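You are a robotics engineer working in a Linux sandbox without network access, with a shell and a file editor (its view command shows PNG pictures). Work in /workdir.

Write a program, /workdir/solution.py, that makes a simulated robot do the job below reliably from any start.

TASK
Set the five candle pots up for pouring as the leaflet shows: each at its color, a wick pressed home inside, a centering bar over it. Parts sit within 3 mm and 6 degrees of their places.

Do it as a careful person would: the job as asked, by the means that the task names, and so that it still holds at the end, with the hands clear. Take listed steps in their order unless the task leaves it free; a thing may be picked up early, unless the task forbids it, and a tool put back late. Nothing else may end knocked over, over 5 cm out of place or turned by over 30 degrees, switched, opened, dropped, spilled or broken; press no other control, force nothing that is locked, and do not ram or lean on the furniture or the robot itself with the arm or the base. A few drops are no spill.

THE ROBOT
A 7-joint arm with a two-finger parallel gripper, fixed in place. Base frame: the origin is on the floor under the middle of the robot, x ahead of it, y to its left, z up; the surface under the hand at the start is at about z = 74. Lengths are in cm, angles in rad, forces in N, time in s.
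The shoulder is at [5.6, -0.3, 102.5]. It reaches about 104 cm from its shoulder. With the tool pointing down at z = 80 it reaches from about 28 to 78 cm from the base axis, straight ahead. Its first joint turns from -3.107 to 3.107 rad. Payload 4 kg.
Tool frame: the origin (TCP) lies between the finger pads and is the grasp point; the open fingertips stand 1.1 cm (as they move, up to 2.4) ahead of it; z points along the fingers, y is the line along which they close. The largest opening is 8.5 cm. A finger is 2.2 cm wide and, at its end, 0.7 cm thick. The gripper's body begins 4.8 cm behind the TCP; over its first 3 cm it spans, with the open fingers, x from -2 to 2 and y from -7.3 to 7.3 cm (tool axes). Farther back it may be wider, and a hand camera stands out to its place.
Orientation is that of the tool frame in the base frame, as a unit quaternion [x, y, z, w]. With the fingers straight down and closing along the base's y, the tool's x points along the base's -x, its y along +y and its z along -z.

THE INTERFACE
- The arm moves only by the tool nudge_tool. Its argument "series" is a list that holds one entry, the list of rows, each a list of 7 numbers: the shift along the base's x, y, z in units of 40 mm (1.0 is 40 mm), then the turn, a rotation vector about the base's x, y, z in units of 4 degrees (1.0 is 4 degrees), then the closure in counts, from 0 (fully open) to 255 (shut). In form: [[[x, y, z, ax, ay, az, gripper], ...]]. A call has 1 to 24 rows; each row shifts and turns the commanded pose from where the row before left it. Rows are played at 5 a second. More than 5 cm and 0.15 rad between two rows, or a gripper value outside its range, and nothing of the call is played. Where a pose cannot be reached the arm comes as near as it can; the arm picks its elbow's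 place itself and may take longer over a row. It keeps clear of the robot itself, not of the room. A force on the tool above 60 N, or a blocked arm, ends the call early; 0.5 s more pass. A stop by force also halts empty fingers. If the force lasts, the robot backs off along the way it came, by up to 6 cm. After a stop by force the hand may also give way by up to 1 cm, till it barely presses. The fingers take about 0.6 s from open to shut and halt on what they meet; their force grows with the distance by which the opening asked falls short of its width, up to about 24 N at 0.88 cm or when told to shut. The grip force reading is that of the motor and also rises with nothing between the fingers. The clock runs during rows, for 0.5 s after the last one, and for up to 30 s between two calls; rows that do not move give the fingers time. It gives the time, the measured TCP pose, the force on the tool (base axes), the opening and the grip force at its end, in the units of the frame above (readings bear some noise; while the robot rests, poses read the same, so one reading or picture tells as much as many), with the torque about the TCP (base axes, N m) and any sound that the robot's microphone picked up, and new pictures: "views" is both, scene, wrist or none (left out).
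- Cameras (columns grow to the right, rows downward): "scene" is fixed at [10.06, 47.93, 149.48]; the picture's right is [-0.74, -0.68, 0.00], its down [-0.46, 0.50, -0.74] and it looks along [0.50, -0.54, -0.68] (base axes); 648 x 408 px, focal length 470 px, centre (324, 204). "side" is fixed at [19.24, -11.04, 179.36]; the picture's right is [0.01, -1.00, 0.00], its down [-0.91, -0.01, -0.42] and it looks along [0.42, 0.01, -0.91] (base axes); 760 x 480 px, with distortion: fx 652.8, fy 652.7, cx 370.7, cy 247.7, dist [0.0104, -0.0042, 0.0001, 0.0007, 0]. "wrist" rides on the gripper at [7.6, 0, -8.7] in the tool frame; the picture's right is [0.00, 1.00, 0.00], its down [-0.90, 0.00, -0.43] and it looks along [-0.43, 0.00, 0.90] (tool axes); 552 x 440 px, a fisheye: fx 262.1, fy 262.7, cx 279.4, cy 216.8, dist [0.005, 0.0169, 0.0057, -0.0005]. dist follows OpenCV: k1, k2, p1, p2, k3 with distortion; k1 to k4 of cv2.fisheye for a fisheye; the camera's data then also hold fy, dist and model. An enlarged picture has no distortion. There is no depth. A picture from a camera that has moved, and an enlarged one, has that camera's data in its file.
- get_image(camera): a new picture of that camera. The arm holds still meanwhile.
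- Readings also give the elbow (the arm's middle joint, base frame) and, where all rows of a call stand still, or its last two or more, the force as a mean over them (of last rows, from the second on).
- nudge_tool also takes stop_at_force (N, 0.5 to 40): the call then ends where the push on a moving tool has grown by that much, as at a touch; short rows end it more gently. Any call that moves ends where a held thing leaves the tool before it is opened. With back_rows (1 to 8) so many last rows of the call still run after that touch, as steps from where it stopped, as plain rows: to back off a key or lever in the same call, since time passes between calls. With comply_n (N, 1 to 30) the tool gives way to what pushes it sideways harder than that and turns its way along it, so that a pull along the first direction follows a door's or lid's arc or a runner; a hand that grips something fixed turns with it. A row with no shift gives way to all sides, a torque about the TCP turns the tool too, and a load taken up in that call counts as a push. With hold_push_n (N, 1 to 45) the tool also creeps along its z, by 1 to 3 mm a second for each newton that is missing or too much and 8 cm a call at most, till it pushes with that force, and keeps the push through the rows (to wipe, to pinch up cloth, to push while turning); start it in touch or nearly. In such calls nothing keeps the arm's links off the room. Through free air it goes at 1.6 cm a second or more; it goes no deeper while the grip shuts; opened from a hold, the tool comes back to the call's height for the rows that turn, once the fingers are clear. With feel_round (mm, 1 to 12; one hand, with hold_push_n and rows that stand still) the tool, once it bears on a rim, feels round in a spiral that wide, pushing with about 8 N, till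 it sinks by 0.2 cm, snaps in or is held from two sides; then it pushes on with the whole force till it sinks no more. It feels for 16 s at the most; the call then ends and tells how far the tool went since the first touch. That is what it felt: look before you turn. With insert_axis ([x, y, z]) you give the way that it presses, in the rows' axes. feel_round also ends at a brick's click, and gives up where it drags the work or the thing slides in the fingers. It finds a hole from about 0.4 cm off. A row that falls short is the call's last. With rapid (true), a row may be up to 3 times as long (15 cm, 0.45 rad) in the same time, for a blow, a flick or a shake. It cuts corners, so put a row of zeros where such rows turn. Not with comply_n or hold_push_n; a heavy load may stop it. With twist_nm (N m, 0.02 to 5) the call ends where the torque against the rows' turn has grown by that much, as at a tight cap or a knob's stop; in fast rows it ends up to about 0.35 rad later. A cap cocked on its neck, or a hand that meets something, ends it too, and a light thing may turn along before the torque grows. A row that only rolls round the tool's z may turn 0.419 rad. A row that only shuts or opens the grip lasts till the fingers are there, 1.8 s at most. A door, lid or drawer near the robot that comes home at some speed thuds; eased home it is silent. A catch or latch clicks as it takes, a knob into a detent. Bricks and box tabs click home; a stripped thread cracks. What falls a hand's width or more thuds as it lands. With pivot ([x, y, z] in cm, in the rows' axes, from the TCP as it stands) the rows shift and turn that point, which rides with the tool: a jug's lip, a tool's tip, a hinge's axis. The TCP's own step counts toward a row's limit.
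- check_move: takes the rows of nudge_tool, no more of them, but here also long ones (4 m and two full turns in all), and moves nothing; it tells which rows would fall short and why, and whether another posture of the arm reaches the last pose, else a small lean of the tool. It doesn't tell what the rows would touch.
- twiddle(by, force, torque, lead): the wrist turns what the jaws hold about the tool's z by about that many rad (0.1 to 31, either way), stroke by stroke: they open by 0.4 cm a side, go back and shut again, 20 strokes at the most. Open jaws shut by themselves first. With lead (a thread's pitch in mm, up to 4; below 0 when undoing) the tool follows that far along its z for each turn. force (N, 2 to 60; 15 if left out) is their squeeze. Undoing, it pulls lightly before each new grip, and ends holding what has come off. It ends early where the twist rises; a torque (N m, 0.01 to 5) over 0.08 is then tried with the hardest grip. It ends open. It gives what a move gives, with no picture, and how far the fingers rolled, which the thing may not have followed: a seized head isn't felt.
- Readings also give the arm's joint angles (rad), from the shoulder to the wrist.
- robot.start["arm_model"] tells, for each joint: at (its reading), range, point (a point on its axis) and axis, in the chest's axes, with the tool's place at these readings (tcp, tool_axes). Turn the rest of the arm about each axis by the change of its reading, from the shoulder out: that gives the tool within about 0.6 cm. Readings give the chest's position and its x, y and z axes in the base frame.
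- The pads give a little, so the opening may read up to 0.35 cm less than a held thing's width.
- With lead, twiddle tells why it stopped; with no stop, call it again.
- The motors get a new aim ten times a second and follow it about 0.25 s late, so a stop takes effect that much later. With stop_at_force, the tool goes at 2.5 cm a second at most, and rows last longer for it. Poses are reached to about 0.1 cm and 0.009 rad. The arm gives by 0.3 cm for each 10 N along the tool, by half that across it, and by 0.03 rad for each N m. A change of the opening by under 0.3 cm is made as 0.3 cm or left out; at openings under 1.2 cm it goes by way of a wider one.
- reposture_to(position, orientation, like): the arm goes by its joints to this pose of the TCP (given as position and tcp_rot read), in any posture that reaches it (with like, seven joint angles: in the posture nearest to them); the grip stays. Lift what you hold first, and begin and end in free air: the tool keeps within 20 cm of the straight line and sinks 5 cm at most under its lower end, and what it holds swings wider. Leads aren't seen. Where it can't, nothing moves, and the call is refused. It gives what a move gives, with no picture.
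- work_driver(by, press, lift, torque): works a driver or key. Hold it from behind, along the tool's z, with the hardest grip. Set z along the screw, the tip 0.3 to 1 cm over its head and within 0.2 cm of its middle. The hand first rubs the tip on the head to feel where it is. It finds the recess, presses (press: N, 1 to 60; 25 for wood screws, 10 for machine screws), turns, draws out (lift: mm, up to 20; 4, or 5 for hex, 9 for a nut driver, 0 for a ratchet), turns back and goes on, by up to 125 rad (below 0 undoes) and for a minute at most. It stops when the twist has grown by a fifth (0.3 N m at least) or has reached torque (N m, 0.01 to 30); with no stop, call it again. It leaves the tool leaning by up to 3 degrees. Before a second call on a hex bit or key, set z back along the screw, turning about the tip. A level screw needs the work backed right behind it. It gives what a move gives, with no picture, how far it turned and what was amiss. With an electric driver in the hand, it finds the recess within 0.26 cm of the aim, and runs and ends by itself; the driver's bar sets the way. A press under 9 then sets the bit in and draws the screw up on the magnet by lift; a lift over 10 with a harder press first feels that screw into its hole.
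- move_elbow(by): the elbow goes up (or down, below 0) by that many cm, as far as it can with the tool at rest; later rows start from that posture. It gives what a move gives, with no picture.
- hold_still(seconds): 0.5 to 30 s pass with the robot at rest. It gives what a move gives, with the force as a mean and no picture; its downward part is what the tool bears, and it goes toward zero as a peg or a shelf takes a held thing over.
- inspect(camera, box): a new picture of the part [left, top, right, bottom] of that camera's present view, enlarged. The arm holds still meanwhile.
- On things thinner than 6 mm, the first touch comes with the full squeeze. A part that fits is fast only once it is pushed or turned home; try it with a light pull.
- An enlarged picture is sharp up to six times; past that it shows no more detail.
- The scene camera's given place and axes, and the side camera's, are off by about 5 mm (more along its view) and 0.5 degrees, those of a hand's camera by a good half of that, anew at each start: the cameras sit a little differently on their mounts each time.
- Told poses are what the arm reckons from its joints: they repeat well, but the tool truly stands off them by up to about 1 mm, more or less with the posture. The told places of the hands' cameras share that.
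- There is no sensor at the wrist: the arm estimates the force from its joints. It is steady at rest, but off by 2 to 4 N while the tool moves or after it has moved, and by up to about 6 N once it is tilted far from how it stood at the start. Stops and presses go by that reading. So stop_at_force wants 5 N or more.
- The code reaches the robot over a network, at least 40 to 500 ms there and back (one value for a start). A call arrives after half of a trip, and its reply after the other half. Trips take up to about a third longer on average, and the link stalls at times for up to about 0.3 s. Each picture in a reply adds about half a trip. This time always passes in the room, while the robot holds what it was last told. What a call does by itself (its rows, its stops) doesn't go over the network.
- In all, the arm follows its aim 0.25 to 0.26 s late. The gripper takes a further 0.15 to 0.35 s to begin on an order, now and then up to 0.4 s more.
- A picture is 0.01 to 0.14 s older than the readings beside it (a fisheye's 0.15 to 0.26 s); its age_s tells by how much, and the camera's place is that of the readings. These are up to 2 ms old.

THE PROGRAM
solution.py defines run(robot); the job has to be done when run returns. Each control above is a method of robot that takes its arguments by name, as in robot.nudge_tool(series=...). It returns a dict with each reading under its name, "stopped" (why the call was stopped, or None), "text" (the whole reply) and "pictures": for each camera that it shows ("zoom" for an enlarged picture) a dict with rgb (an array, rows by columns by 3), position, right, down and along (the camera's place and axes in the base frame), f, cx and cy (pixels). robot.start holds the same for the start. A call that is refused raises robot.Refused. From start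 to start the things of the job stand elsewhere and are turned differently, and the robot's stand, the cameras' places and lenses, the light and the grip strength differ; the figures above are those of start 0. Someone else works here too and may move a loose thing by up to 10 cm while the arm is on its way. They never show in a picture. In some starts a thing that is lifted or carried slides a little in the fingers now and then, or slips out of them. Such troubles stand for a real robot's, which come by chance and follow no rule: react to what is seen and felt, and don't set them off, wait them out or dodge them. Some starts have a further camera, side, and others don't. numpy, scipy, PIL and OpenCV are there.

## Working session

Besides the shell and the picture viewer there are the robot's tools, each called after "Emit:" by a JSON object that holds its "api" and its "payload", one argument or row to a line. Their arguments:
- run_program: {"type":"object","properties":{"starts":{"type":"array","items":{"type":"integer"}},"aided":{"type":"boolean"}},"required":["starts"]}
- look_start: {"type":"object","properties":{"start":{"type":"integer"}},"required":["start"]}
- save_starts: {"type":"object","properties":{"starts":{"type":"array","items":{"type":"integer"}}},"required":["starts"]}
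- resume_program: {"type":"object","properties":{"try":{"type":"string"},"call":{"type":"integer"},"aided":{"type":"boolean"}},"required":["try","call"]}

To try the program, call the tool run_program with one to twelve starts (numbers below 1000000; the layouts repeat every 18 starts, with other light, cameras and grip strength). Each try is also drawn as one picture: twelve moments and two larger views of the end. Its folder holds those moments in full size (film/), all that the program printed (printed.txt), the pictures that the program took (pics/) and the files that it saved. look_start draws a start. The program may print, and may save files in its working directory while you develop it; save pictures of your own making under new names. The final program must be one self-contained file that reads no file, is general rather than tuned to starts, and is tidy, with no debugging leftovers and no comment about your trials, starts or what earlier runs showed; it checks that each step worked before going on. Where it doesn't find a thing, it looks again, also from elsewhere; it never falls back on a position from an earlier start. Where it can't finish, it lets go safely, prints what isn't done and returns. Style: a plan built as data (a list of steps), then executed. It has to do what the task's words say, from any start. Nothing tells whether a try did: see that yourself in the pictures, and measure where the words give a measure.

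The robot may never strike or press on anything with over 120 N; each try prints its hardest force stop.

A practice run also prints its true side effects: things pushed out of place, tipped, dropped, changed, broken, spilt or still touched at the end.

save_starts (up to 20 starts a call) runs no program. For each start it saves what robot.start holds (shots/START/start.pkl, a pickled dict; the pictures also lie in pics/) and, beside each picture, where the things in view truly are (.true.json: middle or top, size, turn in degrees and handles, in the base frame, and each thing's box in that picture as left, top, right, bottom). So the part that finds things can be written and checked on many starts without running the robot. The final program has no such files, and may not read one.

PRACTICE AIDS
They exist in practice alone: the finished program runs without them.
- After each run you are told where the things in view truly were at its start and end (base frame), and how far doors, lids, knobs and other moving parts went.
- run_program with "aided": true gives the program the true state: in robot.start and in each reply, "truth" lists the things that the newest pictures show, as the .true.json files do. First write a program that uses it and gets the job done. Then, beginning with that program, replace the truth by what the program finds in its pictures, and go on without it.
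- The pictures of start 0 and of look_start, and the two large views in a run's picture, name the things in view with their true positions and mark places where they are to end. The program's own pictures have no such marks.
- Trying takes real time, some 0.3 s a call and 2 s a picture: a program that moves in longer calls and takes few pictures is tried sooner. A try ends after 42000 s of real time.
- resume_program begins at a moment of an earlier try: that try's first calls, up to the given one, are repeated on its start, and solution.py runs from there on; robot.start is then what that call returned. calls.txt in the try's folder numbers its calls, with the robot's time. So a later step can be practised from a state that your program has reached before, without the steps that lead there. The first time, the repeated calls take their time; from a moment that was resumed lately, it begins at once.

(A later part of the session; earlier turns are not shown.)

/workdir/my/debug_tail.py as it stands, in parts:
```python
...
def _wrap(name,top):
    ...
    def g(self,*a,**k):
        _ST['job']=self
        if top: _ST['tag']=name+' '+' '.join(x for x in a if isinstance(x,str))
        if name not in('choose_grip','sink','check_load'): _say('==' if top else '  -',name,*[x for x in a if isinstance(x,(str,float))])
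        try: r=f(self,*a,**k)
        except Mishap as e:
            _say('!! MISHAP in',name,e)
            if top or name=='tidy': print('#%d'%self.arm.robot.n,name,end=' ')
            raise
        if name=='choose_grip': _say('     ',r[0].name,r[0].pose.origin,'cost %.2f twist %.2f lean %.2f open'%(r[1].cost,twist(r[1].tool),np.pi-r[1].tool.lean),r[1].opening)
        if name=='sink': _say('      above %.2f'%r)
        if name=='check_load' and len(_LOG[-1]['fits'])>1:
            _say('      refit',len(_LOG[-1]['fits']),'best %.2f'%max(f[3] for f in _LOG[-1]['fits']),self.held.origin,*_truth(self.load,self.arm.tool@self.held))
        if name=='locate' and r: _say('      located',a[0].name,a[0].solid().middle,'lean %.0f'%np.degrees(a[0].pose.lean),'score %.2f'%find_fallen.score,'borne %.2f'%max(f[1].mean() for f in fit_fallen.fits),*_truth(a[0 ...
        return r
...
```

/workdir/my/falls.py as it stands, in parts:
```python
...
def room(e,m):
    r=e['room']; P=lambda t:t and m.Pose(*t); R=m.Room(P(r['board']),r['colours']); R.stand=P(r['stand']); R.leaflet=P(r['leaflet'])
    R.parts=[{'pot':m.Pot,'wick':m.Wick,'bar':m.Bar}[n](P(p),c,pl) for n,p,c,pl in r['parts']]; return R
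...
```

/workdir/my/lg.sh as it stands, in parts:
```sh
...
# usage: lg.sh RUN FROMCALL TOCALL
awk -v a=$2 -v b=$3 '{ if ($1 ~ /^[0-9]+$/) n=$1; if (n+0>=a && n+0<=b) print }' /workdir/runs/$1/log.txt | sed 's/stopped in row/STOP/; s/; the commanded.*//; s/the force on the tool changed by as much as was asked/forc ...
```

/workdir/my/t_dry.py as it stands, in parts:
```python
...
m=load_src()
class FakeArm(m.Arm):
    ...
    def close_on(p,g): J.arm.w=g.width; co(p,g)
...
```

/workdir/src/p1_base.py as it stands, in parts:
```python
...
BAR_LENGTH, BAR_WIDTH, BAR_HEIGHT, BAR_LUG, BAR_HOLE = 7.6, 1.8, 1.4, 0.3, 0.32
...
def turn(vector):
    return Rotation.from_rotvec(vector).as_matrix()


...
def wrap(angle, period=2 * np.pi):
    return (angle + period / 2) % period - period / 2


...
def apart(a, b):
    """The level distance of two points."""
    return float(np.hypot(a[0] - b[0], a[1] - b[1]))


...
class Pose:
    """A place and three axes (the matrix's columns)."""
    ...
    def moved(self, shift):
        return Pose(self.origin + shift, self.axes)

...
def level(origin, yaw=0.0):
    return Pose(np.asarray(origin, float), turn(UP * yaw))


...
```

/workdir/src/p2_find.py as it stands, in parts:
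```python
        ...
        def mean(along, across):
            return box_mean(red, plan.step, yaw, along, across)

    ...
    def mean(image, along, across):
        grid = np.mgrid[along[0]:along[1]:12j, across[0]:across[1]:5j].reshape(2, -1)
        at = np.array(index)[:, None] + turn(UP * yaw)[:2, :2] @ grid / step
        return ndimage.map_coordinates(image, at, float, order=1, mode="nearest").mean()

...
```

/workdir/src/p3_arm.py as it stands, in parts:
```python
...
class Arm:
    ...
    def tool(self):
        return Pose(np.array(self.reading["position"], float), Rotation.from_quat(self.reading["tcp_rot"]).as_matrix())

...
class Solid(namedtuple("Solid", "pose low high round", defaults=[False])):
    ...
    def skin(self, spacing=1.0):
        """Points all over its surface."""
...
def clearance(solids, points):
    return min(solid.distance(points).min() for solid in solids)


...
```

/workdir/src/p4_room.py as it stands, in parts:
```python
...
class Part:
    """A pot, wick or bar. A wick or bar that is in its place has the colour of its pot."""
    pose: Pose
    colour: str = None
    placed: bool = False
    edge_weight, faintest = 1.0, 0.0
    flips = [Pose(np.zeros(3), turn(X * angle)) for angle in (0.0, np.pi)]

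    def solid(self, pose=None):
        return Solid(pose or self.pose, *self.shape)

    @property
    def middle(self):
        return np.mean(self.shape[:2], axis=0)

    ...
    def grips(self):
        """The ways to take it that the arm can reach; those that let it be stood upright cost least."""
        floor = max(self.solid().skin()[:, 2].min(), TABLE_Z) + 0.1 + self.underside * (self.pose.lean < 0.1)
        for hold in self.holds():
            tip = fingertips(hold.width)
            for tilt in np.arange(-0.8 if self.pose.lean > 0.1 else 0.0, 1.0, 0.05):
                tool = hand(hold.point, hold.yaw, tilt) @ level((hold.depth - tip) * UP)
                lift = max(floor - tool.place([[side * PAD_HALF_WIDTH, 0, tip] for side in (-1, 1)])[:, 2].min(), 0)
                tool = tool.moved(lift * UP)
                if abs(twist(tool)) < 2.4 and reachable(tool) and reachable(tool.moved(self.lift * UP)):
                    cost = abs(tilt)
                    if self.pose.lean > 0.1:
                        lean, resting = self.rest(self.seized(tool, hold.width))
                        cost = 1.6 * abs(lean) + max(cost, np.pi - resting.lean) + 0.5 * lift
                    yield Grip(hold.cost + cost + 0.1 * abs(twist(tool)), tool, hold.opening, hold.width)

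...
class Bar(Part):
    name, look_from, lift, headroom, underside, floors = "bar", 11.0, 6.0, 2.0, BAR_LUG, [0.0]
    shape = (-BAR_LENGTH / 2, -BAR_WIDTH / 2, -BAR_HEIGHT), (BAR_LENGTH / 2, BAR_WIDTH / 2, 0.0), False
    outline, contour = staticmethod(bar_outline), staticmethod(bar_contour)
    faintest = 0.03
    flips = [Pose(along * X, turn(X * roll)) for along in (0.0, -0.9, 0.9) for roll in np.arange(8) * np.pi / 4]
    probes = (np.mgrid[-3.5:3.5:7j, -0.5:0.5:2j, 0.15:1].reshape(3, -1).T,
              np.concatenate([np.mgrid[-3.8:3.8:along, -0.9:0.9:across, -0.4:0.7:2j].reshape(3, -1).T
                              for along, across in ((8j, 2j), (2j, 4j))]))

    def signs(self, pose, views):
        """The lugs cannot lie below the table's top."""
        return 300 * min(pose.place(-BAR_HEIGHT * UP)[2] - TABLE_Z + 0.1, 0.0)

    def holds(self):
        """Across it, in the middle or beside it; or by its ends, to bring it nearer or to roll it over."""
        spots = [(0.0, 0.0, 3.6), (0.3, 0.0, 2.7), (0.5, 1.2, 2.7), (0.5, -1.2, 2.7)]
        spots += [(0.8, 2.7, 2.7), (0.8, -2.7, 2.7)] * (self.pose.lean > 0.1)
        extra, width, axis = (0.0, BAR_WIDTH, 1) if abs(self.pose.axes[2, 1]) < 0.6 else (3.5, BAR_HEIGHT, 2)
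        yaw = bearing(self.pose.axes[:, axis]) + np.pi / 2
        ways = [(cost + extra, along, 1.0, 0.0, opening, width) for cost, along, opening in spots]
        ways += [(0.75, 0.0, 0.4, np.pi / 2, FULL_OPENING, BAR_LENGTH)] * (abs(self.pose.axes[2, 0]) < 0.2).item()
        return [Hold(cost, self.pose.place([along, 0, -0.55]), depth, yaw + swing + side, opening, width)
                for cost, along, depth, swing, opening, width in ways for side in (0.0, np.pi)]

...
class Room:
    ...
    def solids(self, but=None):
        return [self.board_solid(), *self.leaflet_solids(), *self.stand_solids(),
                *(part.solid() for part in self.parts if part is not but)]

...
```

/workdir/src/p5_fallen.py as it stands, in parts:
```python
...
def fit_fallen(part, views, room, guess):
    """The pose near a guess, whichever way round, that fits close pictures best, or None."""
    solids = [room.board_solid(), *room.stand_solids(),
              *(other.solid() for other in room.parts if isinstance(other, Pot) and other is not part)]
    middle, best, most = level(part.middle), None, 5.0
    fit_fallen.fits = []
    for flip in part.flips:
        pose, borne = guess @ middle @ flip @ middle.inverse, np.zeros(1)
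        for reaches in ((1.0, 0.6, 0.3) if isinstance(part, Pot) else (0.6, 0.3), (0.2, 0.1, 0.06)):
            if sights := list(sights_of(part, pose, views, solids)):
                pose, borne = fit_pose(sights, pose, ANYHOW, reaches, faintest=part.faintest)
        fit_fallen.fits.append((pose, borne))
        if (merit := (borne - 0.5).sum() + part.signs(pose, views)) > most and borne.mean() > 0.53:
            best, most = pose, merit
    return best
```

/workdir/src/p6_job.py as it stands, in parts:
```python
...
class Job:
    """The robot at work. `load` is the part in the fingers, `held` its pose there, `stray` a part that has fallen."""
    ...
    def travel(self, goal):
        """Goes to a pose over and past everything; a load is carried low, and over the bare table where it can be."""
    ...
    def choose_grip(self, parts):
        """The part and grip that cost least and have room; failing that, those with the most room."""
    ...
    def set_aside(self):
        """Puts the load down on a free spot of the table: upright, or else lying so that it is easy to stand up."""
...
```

Emit:
{"api": "run_program", "payload": {
  "starts": [12,13,5],
  "aided": true
}}

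```text
start 12: the program ran to its end; ended at 1315 s after 625 calls; force stops 0; side effects: none; picture: runs/021_start12/film.png
truly, at the start (base frame, cm): red candle pot middle [57.7, 34.2, 77.1], turned 118.0 degrees; centering bar middle [43.5, -29.4, 74.7], turned 88.0 degrees; cream candle pot middle [69.7, 16.9, 77.1], turned -2.0 degrees; centering bar middle [66.5, -39.6, 74.7], turned 126.0 degrees; teal candle pot middle [36.8, 14.0, 77.1], turned -9.0 degrees; centering bar middle [74.6, -41.1, 74.7], turned 89.0 degrees; yellow candle pot middle [70.4, 7.7, 77.1], turned -91.0 degrees; centering bar middle [53.7, -50.8, 74.7], turned 143.0 degrees; blue candle pot middle [47.7, 24.9, 77.1], turned 104.0 degrees; centering bar middle [64.5, -52.2, 74.7], turned -88.0 degrees; tabbed wick middle [72.3, -2.9, 79.5], turned -94.0 degrees; tabbed wick middle [72.0, -8.1, 79.5], turned -94.0 degrees; tabbed wick middle [71.7, -13.2, 79.5], turned -94.0 degrees; tabbed wick middle [71.4, -18.4, 79.5], turned -94.0 degrees; tabbed wick middle [71.0, -23.6, 79.5], turned -94.0 degrees; wick stand middle [71.7, -13.2, 74.8], turned -94.0 degrees
truly, at the end (base frame, cm): red candle pot middle [59.7, 3.8, 77.9], turned 84.0 degrees; centering bar middle [59.8, -4.6, 81.4], turned 0.0 degrees; cream candle pot middle [59.7, -4.7, 77.9], turned 58.0 degrees; centering bar middle [66.1, 1.2, 74.7], turned 80.0 degrees; teal candle pot middle [59.7, -13.0, 77.9], turned -34.0 degrees; centering bar middle [59.6, -29.9, 81.4], turned -169.0 degrees; yellow candle pot middle [59.7, -21.4, 77.9], turned -99.0 degrees; centering bar middle [59.7, 3.8, 81.4], turned 180.0 degrees; blue candle pot middle [59.6, -29.8, 77.9], turned 120.0 degrees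; centering bar middle [59.8, -21.5, 81.4], turned 0.0 degrees; tabbed wick middle [59.7, -21.4, 80.1], turned -92.0 degrees; tabbed wick middle [59.7, 3.8, 80.1], turned -19.0 degrees; tabbed wick middle [59.7, -4.7, 80.1], turned -81.0 degrees; tabbed wick middle [59.6, -29.8, 80.1], turned -58.0 degrees; tabbed wick middle [59.7, -13.0, 80.1], turned -26.0 degrees; wick stand middle [71.7, -13.2, 74.8], turned -94.0 degrees
#46 seat_pot Trouble: debug drop: the held thing left the tool
#116 seat_pot Trouble: debug drop: the held thing left the tool
#187 press_wick Trouble: debug drop: the held thing left the tool
#238 press_wick Trouble: debug drop: the held thing left the tool
#314 press_wick Trouble: debug drop: the held thing left the tool
#424 lay_bar Trouble: debug drop: the held thing left the tool
#448 lay_bar Trouble: debug drop: the held thing left the tool
#479 tidy Trouble: there is no room for the fingers
#502 lay_bar Trouble: debug drop: the held thing left the tool
#592 lay_bar Trouble: there is no room for the fingers
#595 lay_bar Trouble: there is no room for the fingers
#598 lay_bar Trouble: there is no room for the fingers
#601 lay_bar Trouble: there is no room for the fingers
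#604 lay_bar Trouble: there is no room for the fingers
#607 lay_bar Trouble: there is no room for the fingers
Not done: lay a bar on the teal pot; lay a bar on the blue pot; check the blue pot; check the teal pot.

start 13: the program ran to its end; ended at 1282 s after 572 calls; force stops 0; side effects: none; picture: runs/021_start13/film.png
truly, at the start (base frame, cm): red candle pot middle [73.7, 37.9, 77.1], turned 20.0 degrees; centering bar middle [47.9, -29.7, 74.7], turned -12.0 degrees; cream candle pot middle [70.4, 28.6, 77.1], turned -93.0 degrees; centering bar middle [70.1, -29.2, 74.7], turned 20.0 degrees; teal candle pot middle [61.0, 34.7, 77.1], turned -113.0 degrees; centering bar middle [79.0, -19.7, 74.7], turned 133.0 degrees; yellow candle pot middle [72.0, 21.0, 77.1], turned -90.0 degrees; centering bar middle [57.1, -30.4, 74.7], turned 107.0 degrees; blue candle pot middle [52.0, 30.6, 77.1], turned -156.0 degrees; centering bar middle [65.4, -46.3, 74.7], turned 33.0 degrees; tabbed wick middle [73.7, 13.8, 79.5], turned -83.0 degrees; tabbed wick middle [74.3, 8.6, 79.5], turned -83.0 degrees; tabbed wick middle [74.9, 3.5, 79.5], turned -83.0 degrees; tabbed wick middle [75.6, -1.7, 79.5], turned -83.0 degrees; tabbed wick middle [76.2, -6.8, 79.5], turned -83.0 degrees; wick stand middle [74.9, 3.5, 74.8], turned -83.0 degrees
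truly, at the end (base frame, cm): red candle pot middle [59.6, 18.8, 77.9], turned -10.0 degrees; centering bar middle [59.7, 18.9, 81.4], turned 0.0 degrees; cream candle pot middle [59.7, 10.4, 77.9], turned -118.0 degrees; centering bar middle [59.6, 1.9, 81.4], turned 0.0 degrees; teal candle pot middle [59.6, 1.9, 77.9], turned -77.0 degrees; centering bar middle [59.7, -6.5, 81.4], turned -180.0 degrees; yellow candle pot middle [59.6, -6.4, 77.9], turned -136.0 degrees; centering bar middle [59.8, 10.4, 81.4], turned 180.0 degrees; blue candle pot middle [59.6, -14.8, 77.9], turned 156.0 degrees; centering bar middle [59.7, -14.9, 81.4], turned 0.0 degrees; tabbed wick middle [59.7, 10.4, 80.1], turned -97.0 degrees; tabbed wick middle [59.6, 18.8, 80.1], turned -113.0 degrees; tabbed wick middle [59.6, 1.9, 80.1], turned -66.0 degrees; tabbed wick middle [59.6, -6.4, 80.1], turned -66.0 degrees; tabbed wick middle [59.6, -14.8, 80.1], turned -66.0 degrees; wick stand middle [74.9, 3.5, 74.8], turned -83.0 degrees
#33 seat_pot Trouble: debug drop: the held thing left the tool
#74 seat_pot Trouble: debug drop: the held thing left the tool
#265 press_wick Trouble: debug drop: the held thing left the tool
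#306 press_wick Trouble: debug drop: the held thing left the tool
#421 lay_bar Trouble: debug drop: the held thing left the tool
#492 lay_bar Trouble: debug drop: the held thing left the tool
All five pots are set up.

start 5: the program ran to its end; ended at 1709 s after 718 calls; force stops 0; side effects: none; picture: runs/021_start5/film.png
truly, at the start (base frame, cm): red candle pot middle [81.1, 30.3, 77.1], turned -88.0 degrees; centering bar middle [52.3, -33.3, 74.7], turned 12.0 degrees; cream candle pot middle [70.1, 28.7, 77.1], turned -88.0 degrees; centering bar middle [73.2, -22.8, 74.7], turned -65.0 degrees; teal candle pot middle [38.0, 21.5, 77.1], turned 126.0 degrees; centering bar middle [69.5, -35.2, 74.7], turned 6.0 degrees; yellow candle pot middle [68.4, 14.9, 77.1], turned 153.0 degrees; centering bar middle [48.7, -52.4, 74.7], turned -129.0 degrees; blue candle pot middle [66.5, 37.3, 77.1], turned -49.0 degrees; centering bar middle [66.9, -49.3, 74.7], turned -46.0 degrees; tabbed wick middle [69.3, 6.8, 79.5], turned -92.0 degrees; tabbed wick middle [69.1, 1.6, 79.5], turned -92.0 degrees; tabbed wick middle [68.9, -3.6, 79.5], turned -92.0 degrees; tabbed wick middle [68.7, -8.8, 79.5], turned -92.0 degrees; tabbed wick middle [68.5, -14.0, 79.5], turned -92.0 degrees
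truly, at the end (base frame, cm): red candle pot middle [59.7, 13.8, 77.9], turned -76.0 degrees; centering bar middle [59.7, -19.8, 81.4], turned 0.0 degrees; cream candle pot middle [59.6, 5.4, 77.9], turned -111.0 degrees; centering bar middle [59.8, 13.8, 81.4], turned 0.0 degrees; teal candle pot middle [59.6, -3.1, 77.9], turned 93.0 degrees; centering bar middle [59.8, -3.1, 81.4], turned 0.0 degrees; yellow candle pot middle [59.7, -11.4, 77.9], turned 146.0 degrees; centering bar middle [59.8, -11.3, 81.4], turned 180.0 degrees; blue candle pot middle [59.7, -19.8, 77.9], turned -79.0 degrees; centering bar middle [59.7, 5.3, 81.4], turned 0.0 degrees; tabbed wick middle [59.7, -19.8, 80.1], turned -106.0 degrees; tabbed wick middle [59.7, 13.8, 80.1], turned -46.0 degrees; tabbed wick middle [59.6, 5.4, 80.1], turned -131.0 degrees; tabbed wick middle [59.6, -3.1, 80.1], turned -82.0 degrees; tabbed wick middle [59.7, -11.4, 80.1], turned 26.0 degrees; wick stand middle [68.9, -3.7, 74.8], turned -92.0 degrees
#46 seat_pot Trouble: debug drop: the held thing left the tool
#102 seat_pot Trouble: debug drop: the held thing left the tool
#127 seat_pot Trouble: debug drop: the held thing left the tool
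#209 press_wick Trouble: debug drop: the held thing left the tool
#307 press_wick Trouble: debug drop: the held thing left the tool
#348 press_wick Trouble: debug drop: the held thing left the tool
#435 lay_bar Trouble: debug drop: the held thing left the tool
#476 lay_bar Trouble: the fingers did not close on the bar
#498 lay_bar Trouble: debug drop: the held thing left the tool
#603 lay_bar Trouble: debug drop: the held thing left the tool
#640 tidy Trouble: there is no room for the fingers
All five pots are set up.
```

```bash
cd /workdir; for r in 021_start12 021_start13 021_start5; do echo $r; grep -nE "MISHAP in (seat|press|lay|tidy|check)|located|set_aside|search|refit|above|^cpu" runs/$r/log.txt | grep -v "above [-0]*0\.[0-3]" | sed 's/debug drop.*/DROP/; s/!! MISHAP in//' | cut -c1-130; done
```

```text
021_start12
61: seat_pot DROP
84:      located pot [ 59.49 -29.8   77.87] lean 0 score 0.90 borne 0.96 err [-0.01  0.1  -0.03] 0 90.0
90:  - set_aside
110:      located pot [ 45.68 -16.74  77.08] lean 0 score 0.96 borne 0.93 err [-0.12  0.06 -0.02] 0 96.0
161: seat_pot DROP
180:      located pot [59.6  -4.46 78.9 ] lean 38 score 0.69 borne 0.71 err [-0.    0.04  0.1 ] 38 -27.0
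187:  - set_aside
191:      above 0.76
208:      located pot [45.94 -3.76 77.11] lean 0 score 0.65 borne 0.88 err [-0.06  0.04  0.01] 0 51.0
225:      above 0.88
262: press_wick DROP
285:      located wick [ 59.6  -29.7   80.26] lean 1 score 0.56 borne 0.72 err [-0.   -0.    0.06] 0 -55.0
291:  - set_aside
317:      located wick [ 45.55 -16.69  78.86] lean 0 score 0.32 borne 0.99 err [-0.05  0.11  0.16] 0 -49.0
329: press_wick DROP
352:      located wick [ 59.58 -21.32  80.27] lean 0 score 0.44 borne 0.74 err [-0.12  0.08  0.07] 0 -74.0
358:  - set_aside
378:      located wick [45.73 -3.96 78.81] lean 0 score 0.30 borne 0.90 err [-0.07  0.04  0.01] 0 -59.0
437: press_wick DROP
456:      located wick [58.45  5.28 80.01] lean 25 score 0.28 borne 0.94 err [-0.05  0.08  0.01] 25 -68.0
462:  - set_aside
489:      located wick [45.11  8.06 78.87] lean 0 score 0.39 borne 0.91 err [-0.09  0.06  0.17] 0 -5.0
594: lay_bar DROP
615:      located bar [66.    1.2  74.65] lean 1 score 0.96 borne 0.84 err [-0.1  -0.   -0.05] 0 80.0
628: lay_bar DROP
663:      located bar [ 72.8  -22.24  74.48] lean 73 score 0.44 borne 0.54 err [13.7  -4.74 -2.42] 90 -179.0
665: tidy there is no room for the fingers
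702: lay_bar DROP
739:      located bar [ 59.05 -17.5   76.84] lean 90 score 0.41 borne 0.68 err [-0.05  0.   -0.06] 90 -179.0
745:  - set_aside
766:      located bar [ 45.67 -16.8   74.97] lean 90 score 0.97 borne 0.67 err [-0.13  0.    0.07] 90 -21.0
773:  - set_aside
794:      located bar [ 45.72 -16.8   74.64] lean 1 score 0.95 borne 0.81 err [-0.08  0.1  -0.06] 0 -66.0
818: lay_bar there is no room for the fingers
825: lay_bar there is no room for the fingers
832: lay_bar there is no room for the fingers
839: lay_bar there is no room for the fingers
846: lay_bar there is no room for the fingers
853: lay_bar there is no room for the fingers
871:cpu 136
021_start13
41: seat_pot DROP
60:      located pot [ 55.03 -15.28  79.04] lean 0 score 0.86 borne 0.89 err [ 0.03  0.02 -0.06] 0 138.0
66:  - set_aside
86:      located pot [ 45.64 -16.72  77.06] lean 0 score 1.00 borne 0.85 err [ 0.14 -0.02 -0.04] 0 133.0
98: seat_pot DROP
129:      located pot [45.37  1.59 76.81] lean 89 score 0.46 borne 0.56 err [ 0.17 -0.01  0.01] 90 -90.0
135:  - set_aside
155:      located pot [45.95  3.75 76.7 ] lean 89 score 0.90 borne 0.69 err [ 0.05 -0.05  0.  ] 90 7.0
162:  - set_aside
184:      located pot [45.87  4.11 77.05] lean 0 score 1.03 borne 0.90 err [ 0.07  0.01 -0.05] 0 -72.0
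259:      above 0.91
281:      above 0.86
370: press_wick DROP
389:      located wick [59.77 10.41 80.21] lean 0 score 0.39 borne 0.87 err [0.07 0.01 0.01] 0 -90.0
395:  - set_aside
415:      located wick [45.21  8.03 78.83] lean 0 score 0.44 borne 0.99 err [ 0.11 -0.07  0.13] 0 -91.0
427: press_wick DROP
448:      located wick [61.27 18.5  79.86] lean 32 score 0.58 borne 0.75 err [0.07 0.   0.06] 32 -109.0
454:  - set_aside
474:      located wick [45.63 16.72 78.82] lean 0 score 0.52 borne 0.95 err [ 0.13 -0.08  0.12] 0 -83.0
595: lay_bar DROP
638:      located bar [59.71 -6.4  81.41] lean 0 score 0.64 borne 0.90 err [0.11 0.   0.01] 0 176.0
644:  - set_aside
670:      located bar [45.3  -7.99 74.66] lean 0 score 0.72 borne 0.88 err [ 0.1   0.01 -0.04] 0 -101.0
682: lay_bar DROP
701:      located bar [ 59.73 -14.84  81.39] lean 0 score 0.62 borne 0.92 err [ 0.13 -0.04 -0.01] 0 0.0
707:  - set_aside
727:      located bar [ 45.72 -16.7   74.66] lean 1 score 0.99 borne 0.78 err [ 0.12 -0.   -0.04] 0 67.0
791:cpu 126
021_start5
61: seat_pot DROP
80:      located pot [ 59.72 -11.39  77.88] lean 0 score 0.98 borne 0.92 err [ 0.12  0.01 -0.02] 0 101.0
86:  - set_aside
106:      located pot [45.32 -7.91 77.04] lean 0 score 0.93 borne 0.94 err [ 0.12 -0.01 -0.06] 0 130.0
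122:      above 0.89
140: seat_pot DROP
143:  - set_aside
146:      above 2.25
165:      located pot [ 44.46 -20.81  77.07] lean 0 score 0.98 borne 0.88 err [ 0.06 -0.01 -0.03] 0 -106.0
177: seat_pot DROP
196:      located pot [59.73 13.76 77.89] lean 0 score 0.99 borne 0.97 err [ 0.13 -0.04 -0.01] 0 -47.0
202:  - set_aside
222:      located pot [45.71 16.74 77.07] lean 0 score 1.05 borne 0.91 err [ 0.11 -0.06 -0.03] 0 -53.0
239:      above 0.88
296: press_wick DROP
317:      located wick [ 71.92 -17.28  74.55] lean 95 score 0.98 borne 0.81 err [ 0.12  0.02 -0.05] 95 -49.0
324:  - set_aside
347:      located wick [ 45.8  -16.69  74.52] lean 96 score 1.02 borne 0.78 err [ 0.1  -0.09 -0.08] 95 160.0
354:  - set_aside
376:      located wick [ 45.83 -16.81  78.85] lean 0 score 0.49 borne 0.99 err [ 0.13 -0.01  0.15] 0 -13.0
432: press_wick DROP
451:      located wick [59.74  5.31 80.28] lean 0 score 0.44 borne 0.96 err [ 0.14 -0.09  0.08] 0 -126.0
457:  - set_aside
477:      located wick [45.22  7.85 78.87] lean 0 score 0.44 borne 0.91 err [ 0.12 -0.05  0.17] 0 -120.0
489: press_wick DROP
508:      located wick [58.21 14.55 79.96] lean 27 score 0.44 borne 0.81 err [ 0.11 -0.05  0.06] 27 -67.0
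514:  - set_aside
534:      located wick [46.34 21.87 78.83] lean 0 score 0.49 borne 0.99 err [ 0.14 -0.03  0.13] 0 -18.0
616: lay_bar DROP
635:      located bar [59.87 13.67 81.41] lean 1 score 0.77 borne 0.87 err [ 0.07 -0.03  0.01] 0 2.0
641:  - set_aside
661:      located bar [45.8  16.79 74.66] lean 0 score 1.00 borne 0.78 err [ 0.1  -0.01 -0.04] 0 -67.0
672: lay_bar the fingers did not close on the bar
691:      located bar [ 53.8  -27.64  74.7 ] lean 1 score 0.80 borne 0.82 err [ 0.1  -0.04 -0.  ] 0 12.0
704: lay_bar DROP
723:      located bar [52.33 -2.75 74.66] lean 179 score 0.79 borne 0.70 err [ 0.13 -0.05 -0.04] 180 -95.0
729:  - set_aside
750:      located bar [46.   -4.07 74.72] lean 180 score 0.92 borne 0.85 err [ 0.1  -0.07  0.02] 180 -4.0
757:  - set_aside
782:      located bar [45.92 -3.88 74.89] lean 90 score 1.02 borne 0.82 err [ 0.12  0.02 -0.01] 90 177.0
789:  - set_aside
811:      located bar [45.88 -4.16 74.65] lean 1 score 0.96 borne 0.87 err [ 0.08 -0.06 -0.05] 0 153.0
844: lay_bar DROP
885:      located bar [67.61 -1.73 74.71] lean 10 score 0.25 borne 0.55 err [ 7.81  9.57 -6.69] 0 180.0
887: tidy there is no room for the fingers
928:      refit 7 best 0.90 [-0.16  0.01  1.75] err [ 0.06 -0.07 -0.02] 0 0.0
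997:cpu 154
```

```bash
cd /workdir && python -c "
import cv2
a=cv2.imread('runs/021_start12/film.png'); print(a.shape); cv2.imwrite('my/a.png',a[600:])"; ls runs/021_start12/film
```

```text
(1000, 1280, 3)
00_0s.png
01_43s.png
02_94s.png
03_154s.png
04_217s.png
05_305s.png
06_433s.png
07_598s.png
08_785s.png
09_971s.png
10_1145s.png
11_1315s.png
```

View /workdir/my/a.png

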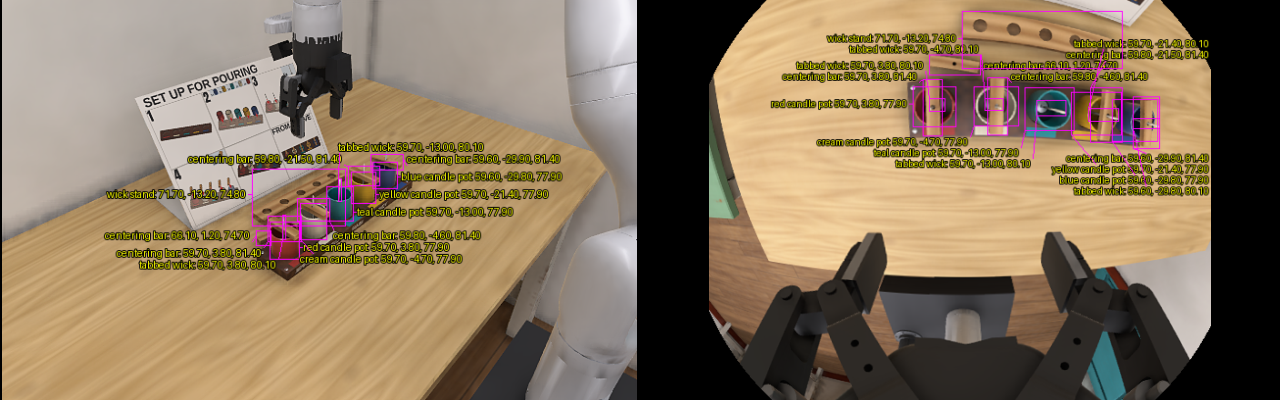

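```bash
cd /workdir && for f in runs/01[0-9]_*/log.txt runs/02*/log.txt; do grep -B3 -E "^[0-9]+ nudge.*stopped in row [0-9]+: the held thing" $f | grep -E "^[0-9]+ nudge" | tail -n 12 | sed "s|^|$(basename $(dirname $f)) |; s/; the commanded.*//; s/the held thing left the tool/LEFT/" | cut -c1-130; done | grep -B1 LEFT | grep -v '^--'; ls runs | grep -cE "^0(1[0-9]|2)"
```

```text
010_start0 31 nudge 2  t73 [46.1, 19.75, 79.02] F [1.1, -0.5, 0.6] w 5.47  
010_start0 32 nudge 5  t75 [46.16, 19.91, 82.58] F [-1.4, 0.1, 2.6] w 2.93  stopped in row 5: LEFT
011_start0 87 nudge 5  t190 [77.55, 29.84, 82.29] F [1.0, -2.1, -1.8] w 5.52  
011_start0 88 nudge 17  t193 [69.86, 20.99, 82.4] F [1.1, -1.1, 0.1] w 0.0  stopped in row 8: LEFT
012_start3 89 nudge 5  t175 [76.37, 4.99, 82.42] F [-0.4, 0.4, -2.8] w 5.57  
012_start3 90 nudge 24  t178 [76.27, 4.89, 88.71] F [-0.7, 1.0, 0.4] w 0.0  stopped in row 5: LEFT
013_start11 116 nudge 2  t271 [74.15, -15.81, 82.95] F [-0.4, -2.9, 2.6] w 0.32  
013_start11 117 nudge 13  t273 [70.75, -16.01, 86.97] F [1.7, -1.8, 0.6] w 0.0  stopped in row 5: LEFT
020_start11 234 nudge 2  t523 [44.39, -6.78, 76.81] F [-1.5, -0.6, 1.9] w 5.53  
020_start11 235 nudge 23  t527 [45.29, -5.48, 82.02] F [-0.6, -2.2, 5.0] w 0.0  stopped in row 13: LEFT
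020_start11 371 nudge 2  t810 [75.14, -0.89, 82.87] F [-0.8, -1.0, 4.2] w 0.32  
020_start11 372 nudge 16  t811 [73.08, 0.51, 86.67] F [-1.3, -3.0, 0.9] w 0.0  stopped in row 5: LEFT
41
```

```bash
cd /workdir/my && cat > t_near.py <<'EOF'
# can parts that lie close to the row of pots be taken?  usage: t_near.py SEED N
from t_dry import *
import t_dry,falls,collections
L=pickle.load(open('/workdir/runs/021_start12/log2.pkl','rb'))
e=[e for e in L if e['tag'].startswith('lay_bar')][12]
K={'pot':m.Pot,'wick':m.Wick,'bar':m.Bar}; rng=np.random.default_rng(int(sys.argv[1]))
for kind,rot,z in [('bar',(0,0,0),.7),('bar',(np.pi/2,0,0),.9),('wick',(1.66,0,0),.55)]:
  for where,(x0,x1) in dict(front=(50,54),behind=(64,68)).items():
    res=collections.Counter(); fails=[]
    for n in range(int(sys.argv[2])):
        R=falls.room(e,m); R.parts=[p for p in R.parts if (p.placed and (kind=='bar' or not isinstance(p,m.Bar))) or m.apart(p.pose.origin,R.board.origin)>25]; part=K[kind](None)
        while True:
            part.pose=m.level([rng.uniform(x0,x1),rng.uniform(-32,6),74+z],rng.uniform(0,6.3))@m.Pose(np.zeros(3),m.turn(rot))@m.level(-part.middle)
            if m.clearance(R.solids(),part.solid().skin())>0.1: break
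        R.parts.append(part); at=part.solid().middle
        J=t_dry.J=m.Job.__new__(m.Job); J.arm=FakeArm(); J.room=R; J.load=J.stray=None
        try:
            _,g=J.choose_grip([part]); J.arm.opening=g.opening; J.arm.w=g.width
            J.travel(g.tool.moved(part.lift*m.UP)); J.close_on(part,g); J.set_aside(); res['ok']+=1
        except m.Mishap as x: res[str(x)[9:]]+=1; fails.append((float(at[0].round(1)),int(np.degrees(m.wrap(part.pose.yaw,np.pi)))))
    print(kind,np.round(rot[0],1),where,dict(res),fails[:6])
EOF
python t_near.py 0 20 | grep -v unreach
```

```text
bar 0 front {'ok': 20} []
bar 0 behind {'ok': 14, 'no room for the fingers': 6} [(66.7, 76), (65.8, -74), (65.3, 81), (66.8, -82), (66.1, -76), (66.0, 78)]
bar 1.6 front {'ok': 18, 'no room for the fingers': 2} [(52.4, -70), (53.1, -86)]
bar 1.6 behind {'ok': 14, 'no room for the fingers': 5, 'no clear way': 1} [(64.7, 84), (65.9, 62), (65.5, -73), (64.6, 86), (67.4, -81), (64.5, -86)]
wick 1.7 front {'ok': 18, 'no clear way': 1, 'no room for the fingers': 1} [(50.7, -1), (52.4, 3)]
wick 1.7 behind {'no clear way': 1, 'ok': 13, 'no room for the fingers': 6} [(66.6, 18), (65.4, -5), (66.9, -2), (64.8, 1), (65.1, 3), (65.3, 0)]
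```

```bash
cd /workdir && python - <<'EOF'
def rep(a,b):
    global s
    assert s.count(a)==1,(s.count(a),a); s=s.replace(a,b)
p='src/p4_room.py'; s=open(p).read()
rep("np.arange(-0.8 if self.pose.lean > 0.1 else 0.0, 1.0, 0.05)","np.arange(-0.8 if self.pose.lean > 0.1 or hold.width == BAR_LENGTH else 0.0, 1.0, 0.05)")
rep('''        spots = [(0.0, 0.0, 3.6), (0.3, 0.0, 2.7), (0.5, 1.2, 2.7), (0.5, -1.2, 2.7)]
        spots += [(0.8, 2.7, 2.7), (0.8, -2.7, 2.7)] * (self.pose.lean > 0.1)
''','''        offsets = np.arange(-2.7, 2.8, 0.9) if self.pose.lean > 0.1 else np.arange(-1.8, 1.9, 0.6)
        spots = [(0.0, 0.0, 3.6)] + [(0.3 + 0.2 * abs(along), along, 2.7) for along in offsets]
''')
rep("    edge_weight, faintest = 1.0, 0.0\n","    edge_weight, faintest, least_borne = 1.0, 0.0, 0.53\n")
rep("    faintest = 0.03\n","    faintest, least_borne = 0.03, 0.58\n")
open(p,'w').write(s)
p='src/p5_fallen.py'; s=open(p).read()
rep("borne.mean() > 0.53","borne.mean() > part.least_borne")
open(p,'w').write(s)
EOF
cd my; python t_near.py 0 20 | grep -v unreach | head -4
```

```text
bar 0 front {'ok': 20} []
bar 0 behind {'ok': 19, 'no room for the fingers': 1} [(66.8, -82)]
bar 1.6 front {'ok': 18, 'no room for the fingers': 2} [(52.4, -70), (53.1, -86)]
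bar 1.6 behind {'ok': 14, 'no room for the fingers': 5, 'no clear way': 1} [(64.7, 84), (65.9, 62), (65.5, -73), (64.6, 86), (67.4, -81), (64.5, -86)]
```

```bash
cd /workdir && ls -la . src my && wc -l src/* && cat my/build.sh
```

```text
.:
total 116
drwxr-xr-x  8 agent agent  4096 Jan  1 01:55 .
drwxr-xr-x 22 root  root   4096 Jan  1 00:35 ..
drwxr-xr-x  3 agent agent  4096 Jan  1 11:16 my
drwxr-xr-x  2 agent agent  4096 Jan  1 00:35 pics
drwxr-xr-x 67 agent agent  4096 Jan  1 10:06 runs
drwxr-xr-x 20 agent agent  4096 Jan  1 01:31 shots
-rw-r--r--  1 agent agent 84904 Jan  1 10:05 solution.py
drwxr-xr-x  2 agent agent  4096 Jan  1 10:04 src
drwxr-xr-x  3 agent agent  4096 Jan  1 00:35 start0

my:
total 32828
drwxr-xr-x 3 agent agent     4096 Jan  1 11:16 .
drwxr-xr-x 8 agent agent     4096 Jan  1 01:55 ..
-rw-r--r-- 1 agent agent   627504 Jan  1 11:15 a.png
-rw-r--r-- 1 agent agent     1992 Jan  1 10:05 a.txt
-rw-r--r-- 1 agent agent    27759 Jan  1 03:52 b.png
-rw-r--r-- 1 agent agent     2046 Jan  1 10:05 b.txt
-rw-r--r-- 1 agent agent     2048 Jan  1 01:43 ba0.py
-rw-r--r-- 1 agent agent     2435 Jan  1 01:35 base0.py
-rw-r--r-- 1 agent agent     3503 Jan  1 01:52 base1.py
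-rwxr-xr-x 1 agent agent      317 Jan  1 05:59 build.sh
-rw-r--r-- 1 agent agent 19130455 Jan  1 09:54 cases.pkl
-rw-r--r-- 1 agent agent     1286 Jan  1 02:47 data.py
-rw-r--r-- 1 agent agent     6114 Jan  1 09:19 debug_tail.py
-rw-r--r-- 1 agent agent     2538 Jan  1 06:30 falls.py
-rwxr-xr-x 1 agent agent      369 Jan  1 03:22 lg.sh
-rw-r--r-- 1 agent agent  3700648 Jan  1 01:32 m_scene_a.png
-rw-r--r-- 1 agent agent  3633850 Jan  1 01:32 m_scene_b.png
-rw-r--r-- 1 agent agent  3117694 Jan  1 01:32 m_side_a.png
-rw-r--r-- 1 agent agent  3186365 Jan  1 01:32 m_side_b.png
-rw-r--r-- 1 agent agent     1120 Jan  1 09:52 mkcases.py
-rw-r--r-- 1 agent agent      602 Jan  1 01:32 mosaic.py
-rw-r--r-- 1 agent agent      176 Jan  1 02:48 mount0.npy
-rw-r--r-- 1 agent agent     3179 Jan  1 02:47 o1.txt
-rw-r--r-- 1 agent agent     2680 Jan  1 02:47 o2.txt
drwxr-xr-x 2 agent agent     4096 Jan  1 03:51 old2
-rw-r--r-- 1 agent agent      708 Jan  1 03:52 pic.py
-rw-r--r-- 1 agent agent     5029 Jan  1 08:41 poses.pkl
-rw-r--r-- 1 agent agent      498 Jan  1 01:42 show.py
-rw-r--r-- 1 agent agent      594 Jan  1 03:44 slides.py
-rw-r--r-- 1 agent agent      431 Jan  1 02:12 t_board.py
-rw-r--r-- 1 agent agent     1299 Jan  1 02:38 t_col.py
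-rw-r--r-- 1 agent agent     2497 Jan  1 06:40 t_dry.py
-rw-r--r-- 1 agent agent      985 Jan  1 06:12 t_ev.py
-rw-r--r-- 1 agent agent      637 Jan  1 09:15 t_fall.py
-rw-r--r-- 1 agent agent     2782 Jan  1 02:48 t_fine.py
-rw-r--r-- 1 agent agent     1394 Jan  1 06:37 t_fit.py
-rw-r--r-- 1 agent agent     1029 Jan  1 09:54 t_flip.py
-rw-r--r-- 1 agent agent     1695 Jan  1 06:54 t_grip.py
-rw-r--r-- 1 agent agent     1823 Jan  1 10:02 t_grip2.py
-rw-r--r-- 1 agent agent     1516 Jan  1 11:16 t_near.py
-rw-r--r-- 1 agent agent     1669 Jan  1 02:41 t_parts.py
-rw-r--r-- 1 agent agent      636 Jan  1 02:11 t_plan.py
-rw-r--r-- 1 agent agent     1752 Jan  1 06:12 t_stat.py
-rw-r--r-- 1 agent agent      603 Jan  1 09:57 t_tmp.py
-rw-r--r-- 1 agent agent      667 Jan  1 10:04 t_tmp2.py
-rw-r--r-- 1 agent agent      799 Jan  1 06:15 t_x.py
-rw-r--r-- 1 agent agent     2469 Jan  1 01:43 v0.py

src:
total 92
drwxr-xr-x 2 agent agent  4096 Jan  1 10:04 .
drwxr-xr-x 8 agent agent  4096 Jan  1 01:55 ..
-rw-r--r-- 1 agent agent 14570 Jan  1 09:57 p1_base.py
-rw-r--r-- 1 agent agent 11044 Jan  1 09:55 p2_find.py
-rw-r--r-- 1 agent agent 13564 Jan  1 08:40 p3_arm.py
-rw-r--r-- 1 agent agent 12256 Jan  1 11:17 p4_room.py
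-rw-r--r-- 1 agent agent  7366 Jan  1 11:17 p5_fallen.py
-rw-r--r-- 1 agent agent 19997 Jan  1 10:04 p6_job.py
  348 src/p1_base.py
  233 src/p2_find.py
  286 src/p3_arm.py
  238 src/p4_room.py
  137 src/p5_fallen.py
  438 src/p6_job.py
 1680 total
#!/bin/sh
# build.sh final | build.sh "python config statements"
cd /workdir
cat src/p*.py > solution.py
[ "$1" = final ] || { printf '\n_SEED=0; _SPAN=(0.1,1.0); _CONF="""%s"""\n' "$1"; cat my/debug_tail.py; } >> solution.py
python -c "import ast;ast.parse(open('/workdir/solution.py').read())" && wc -l solution.py
```

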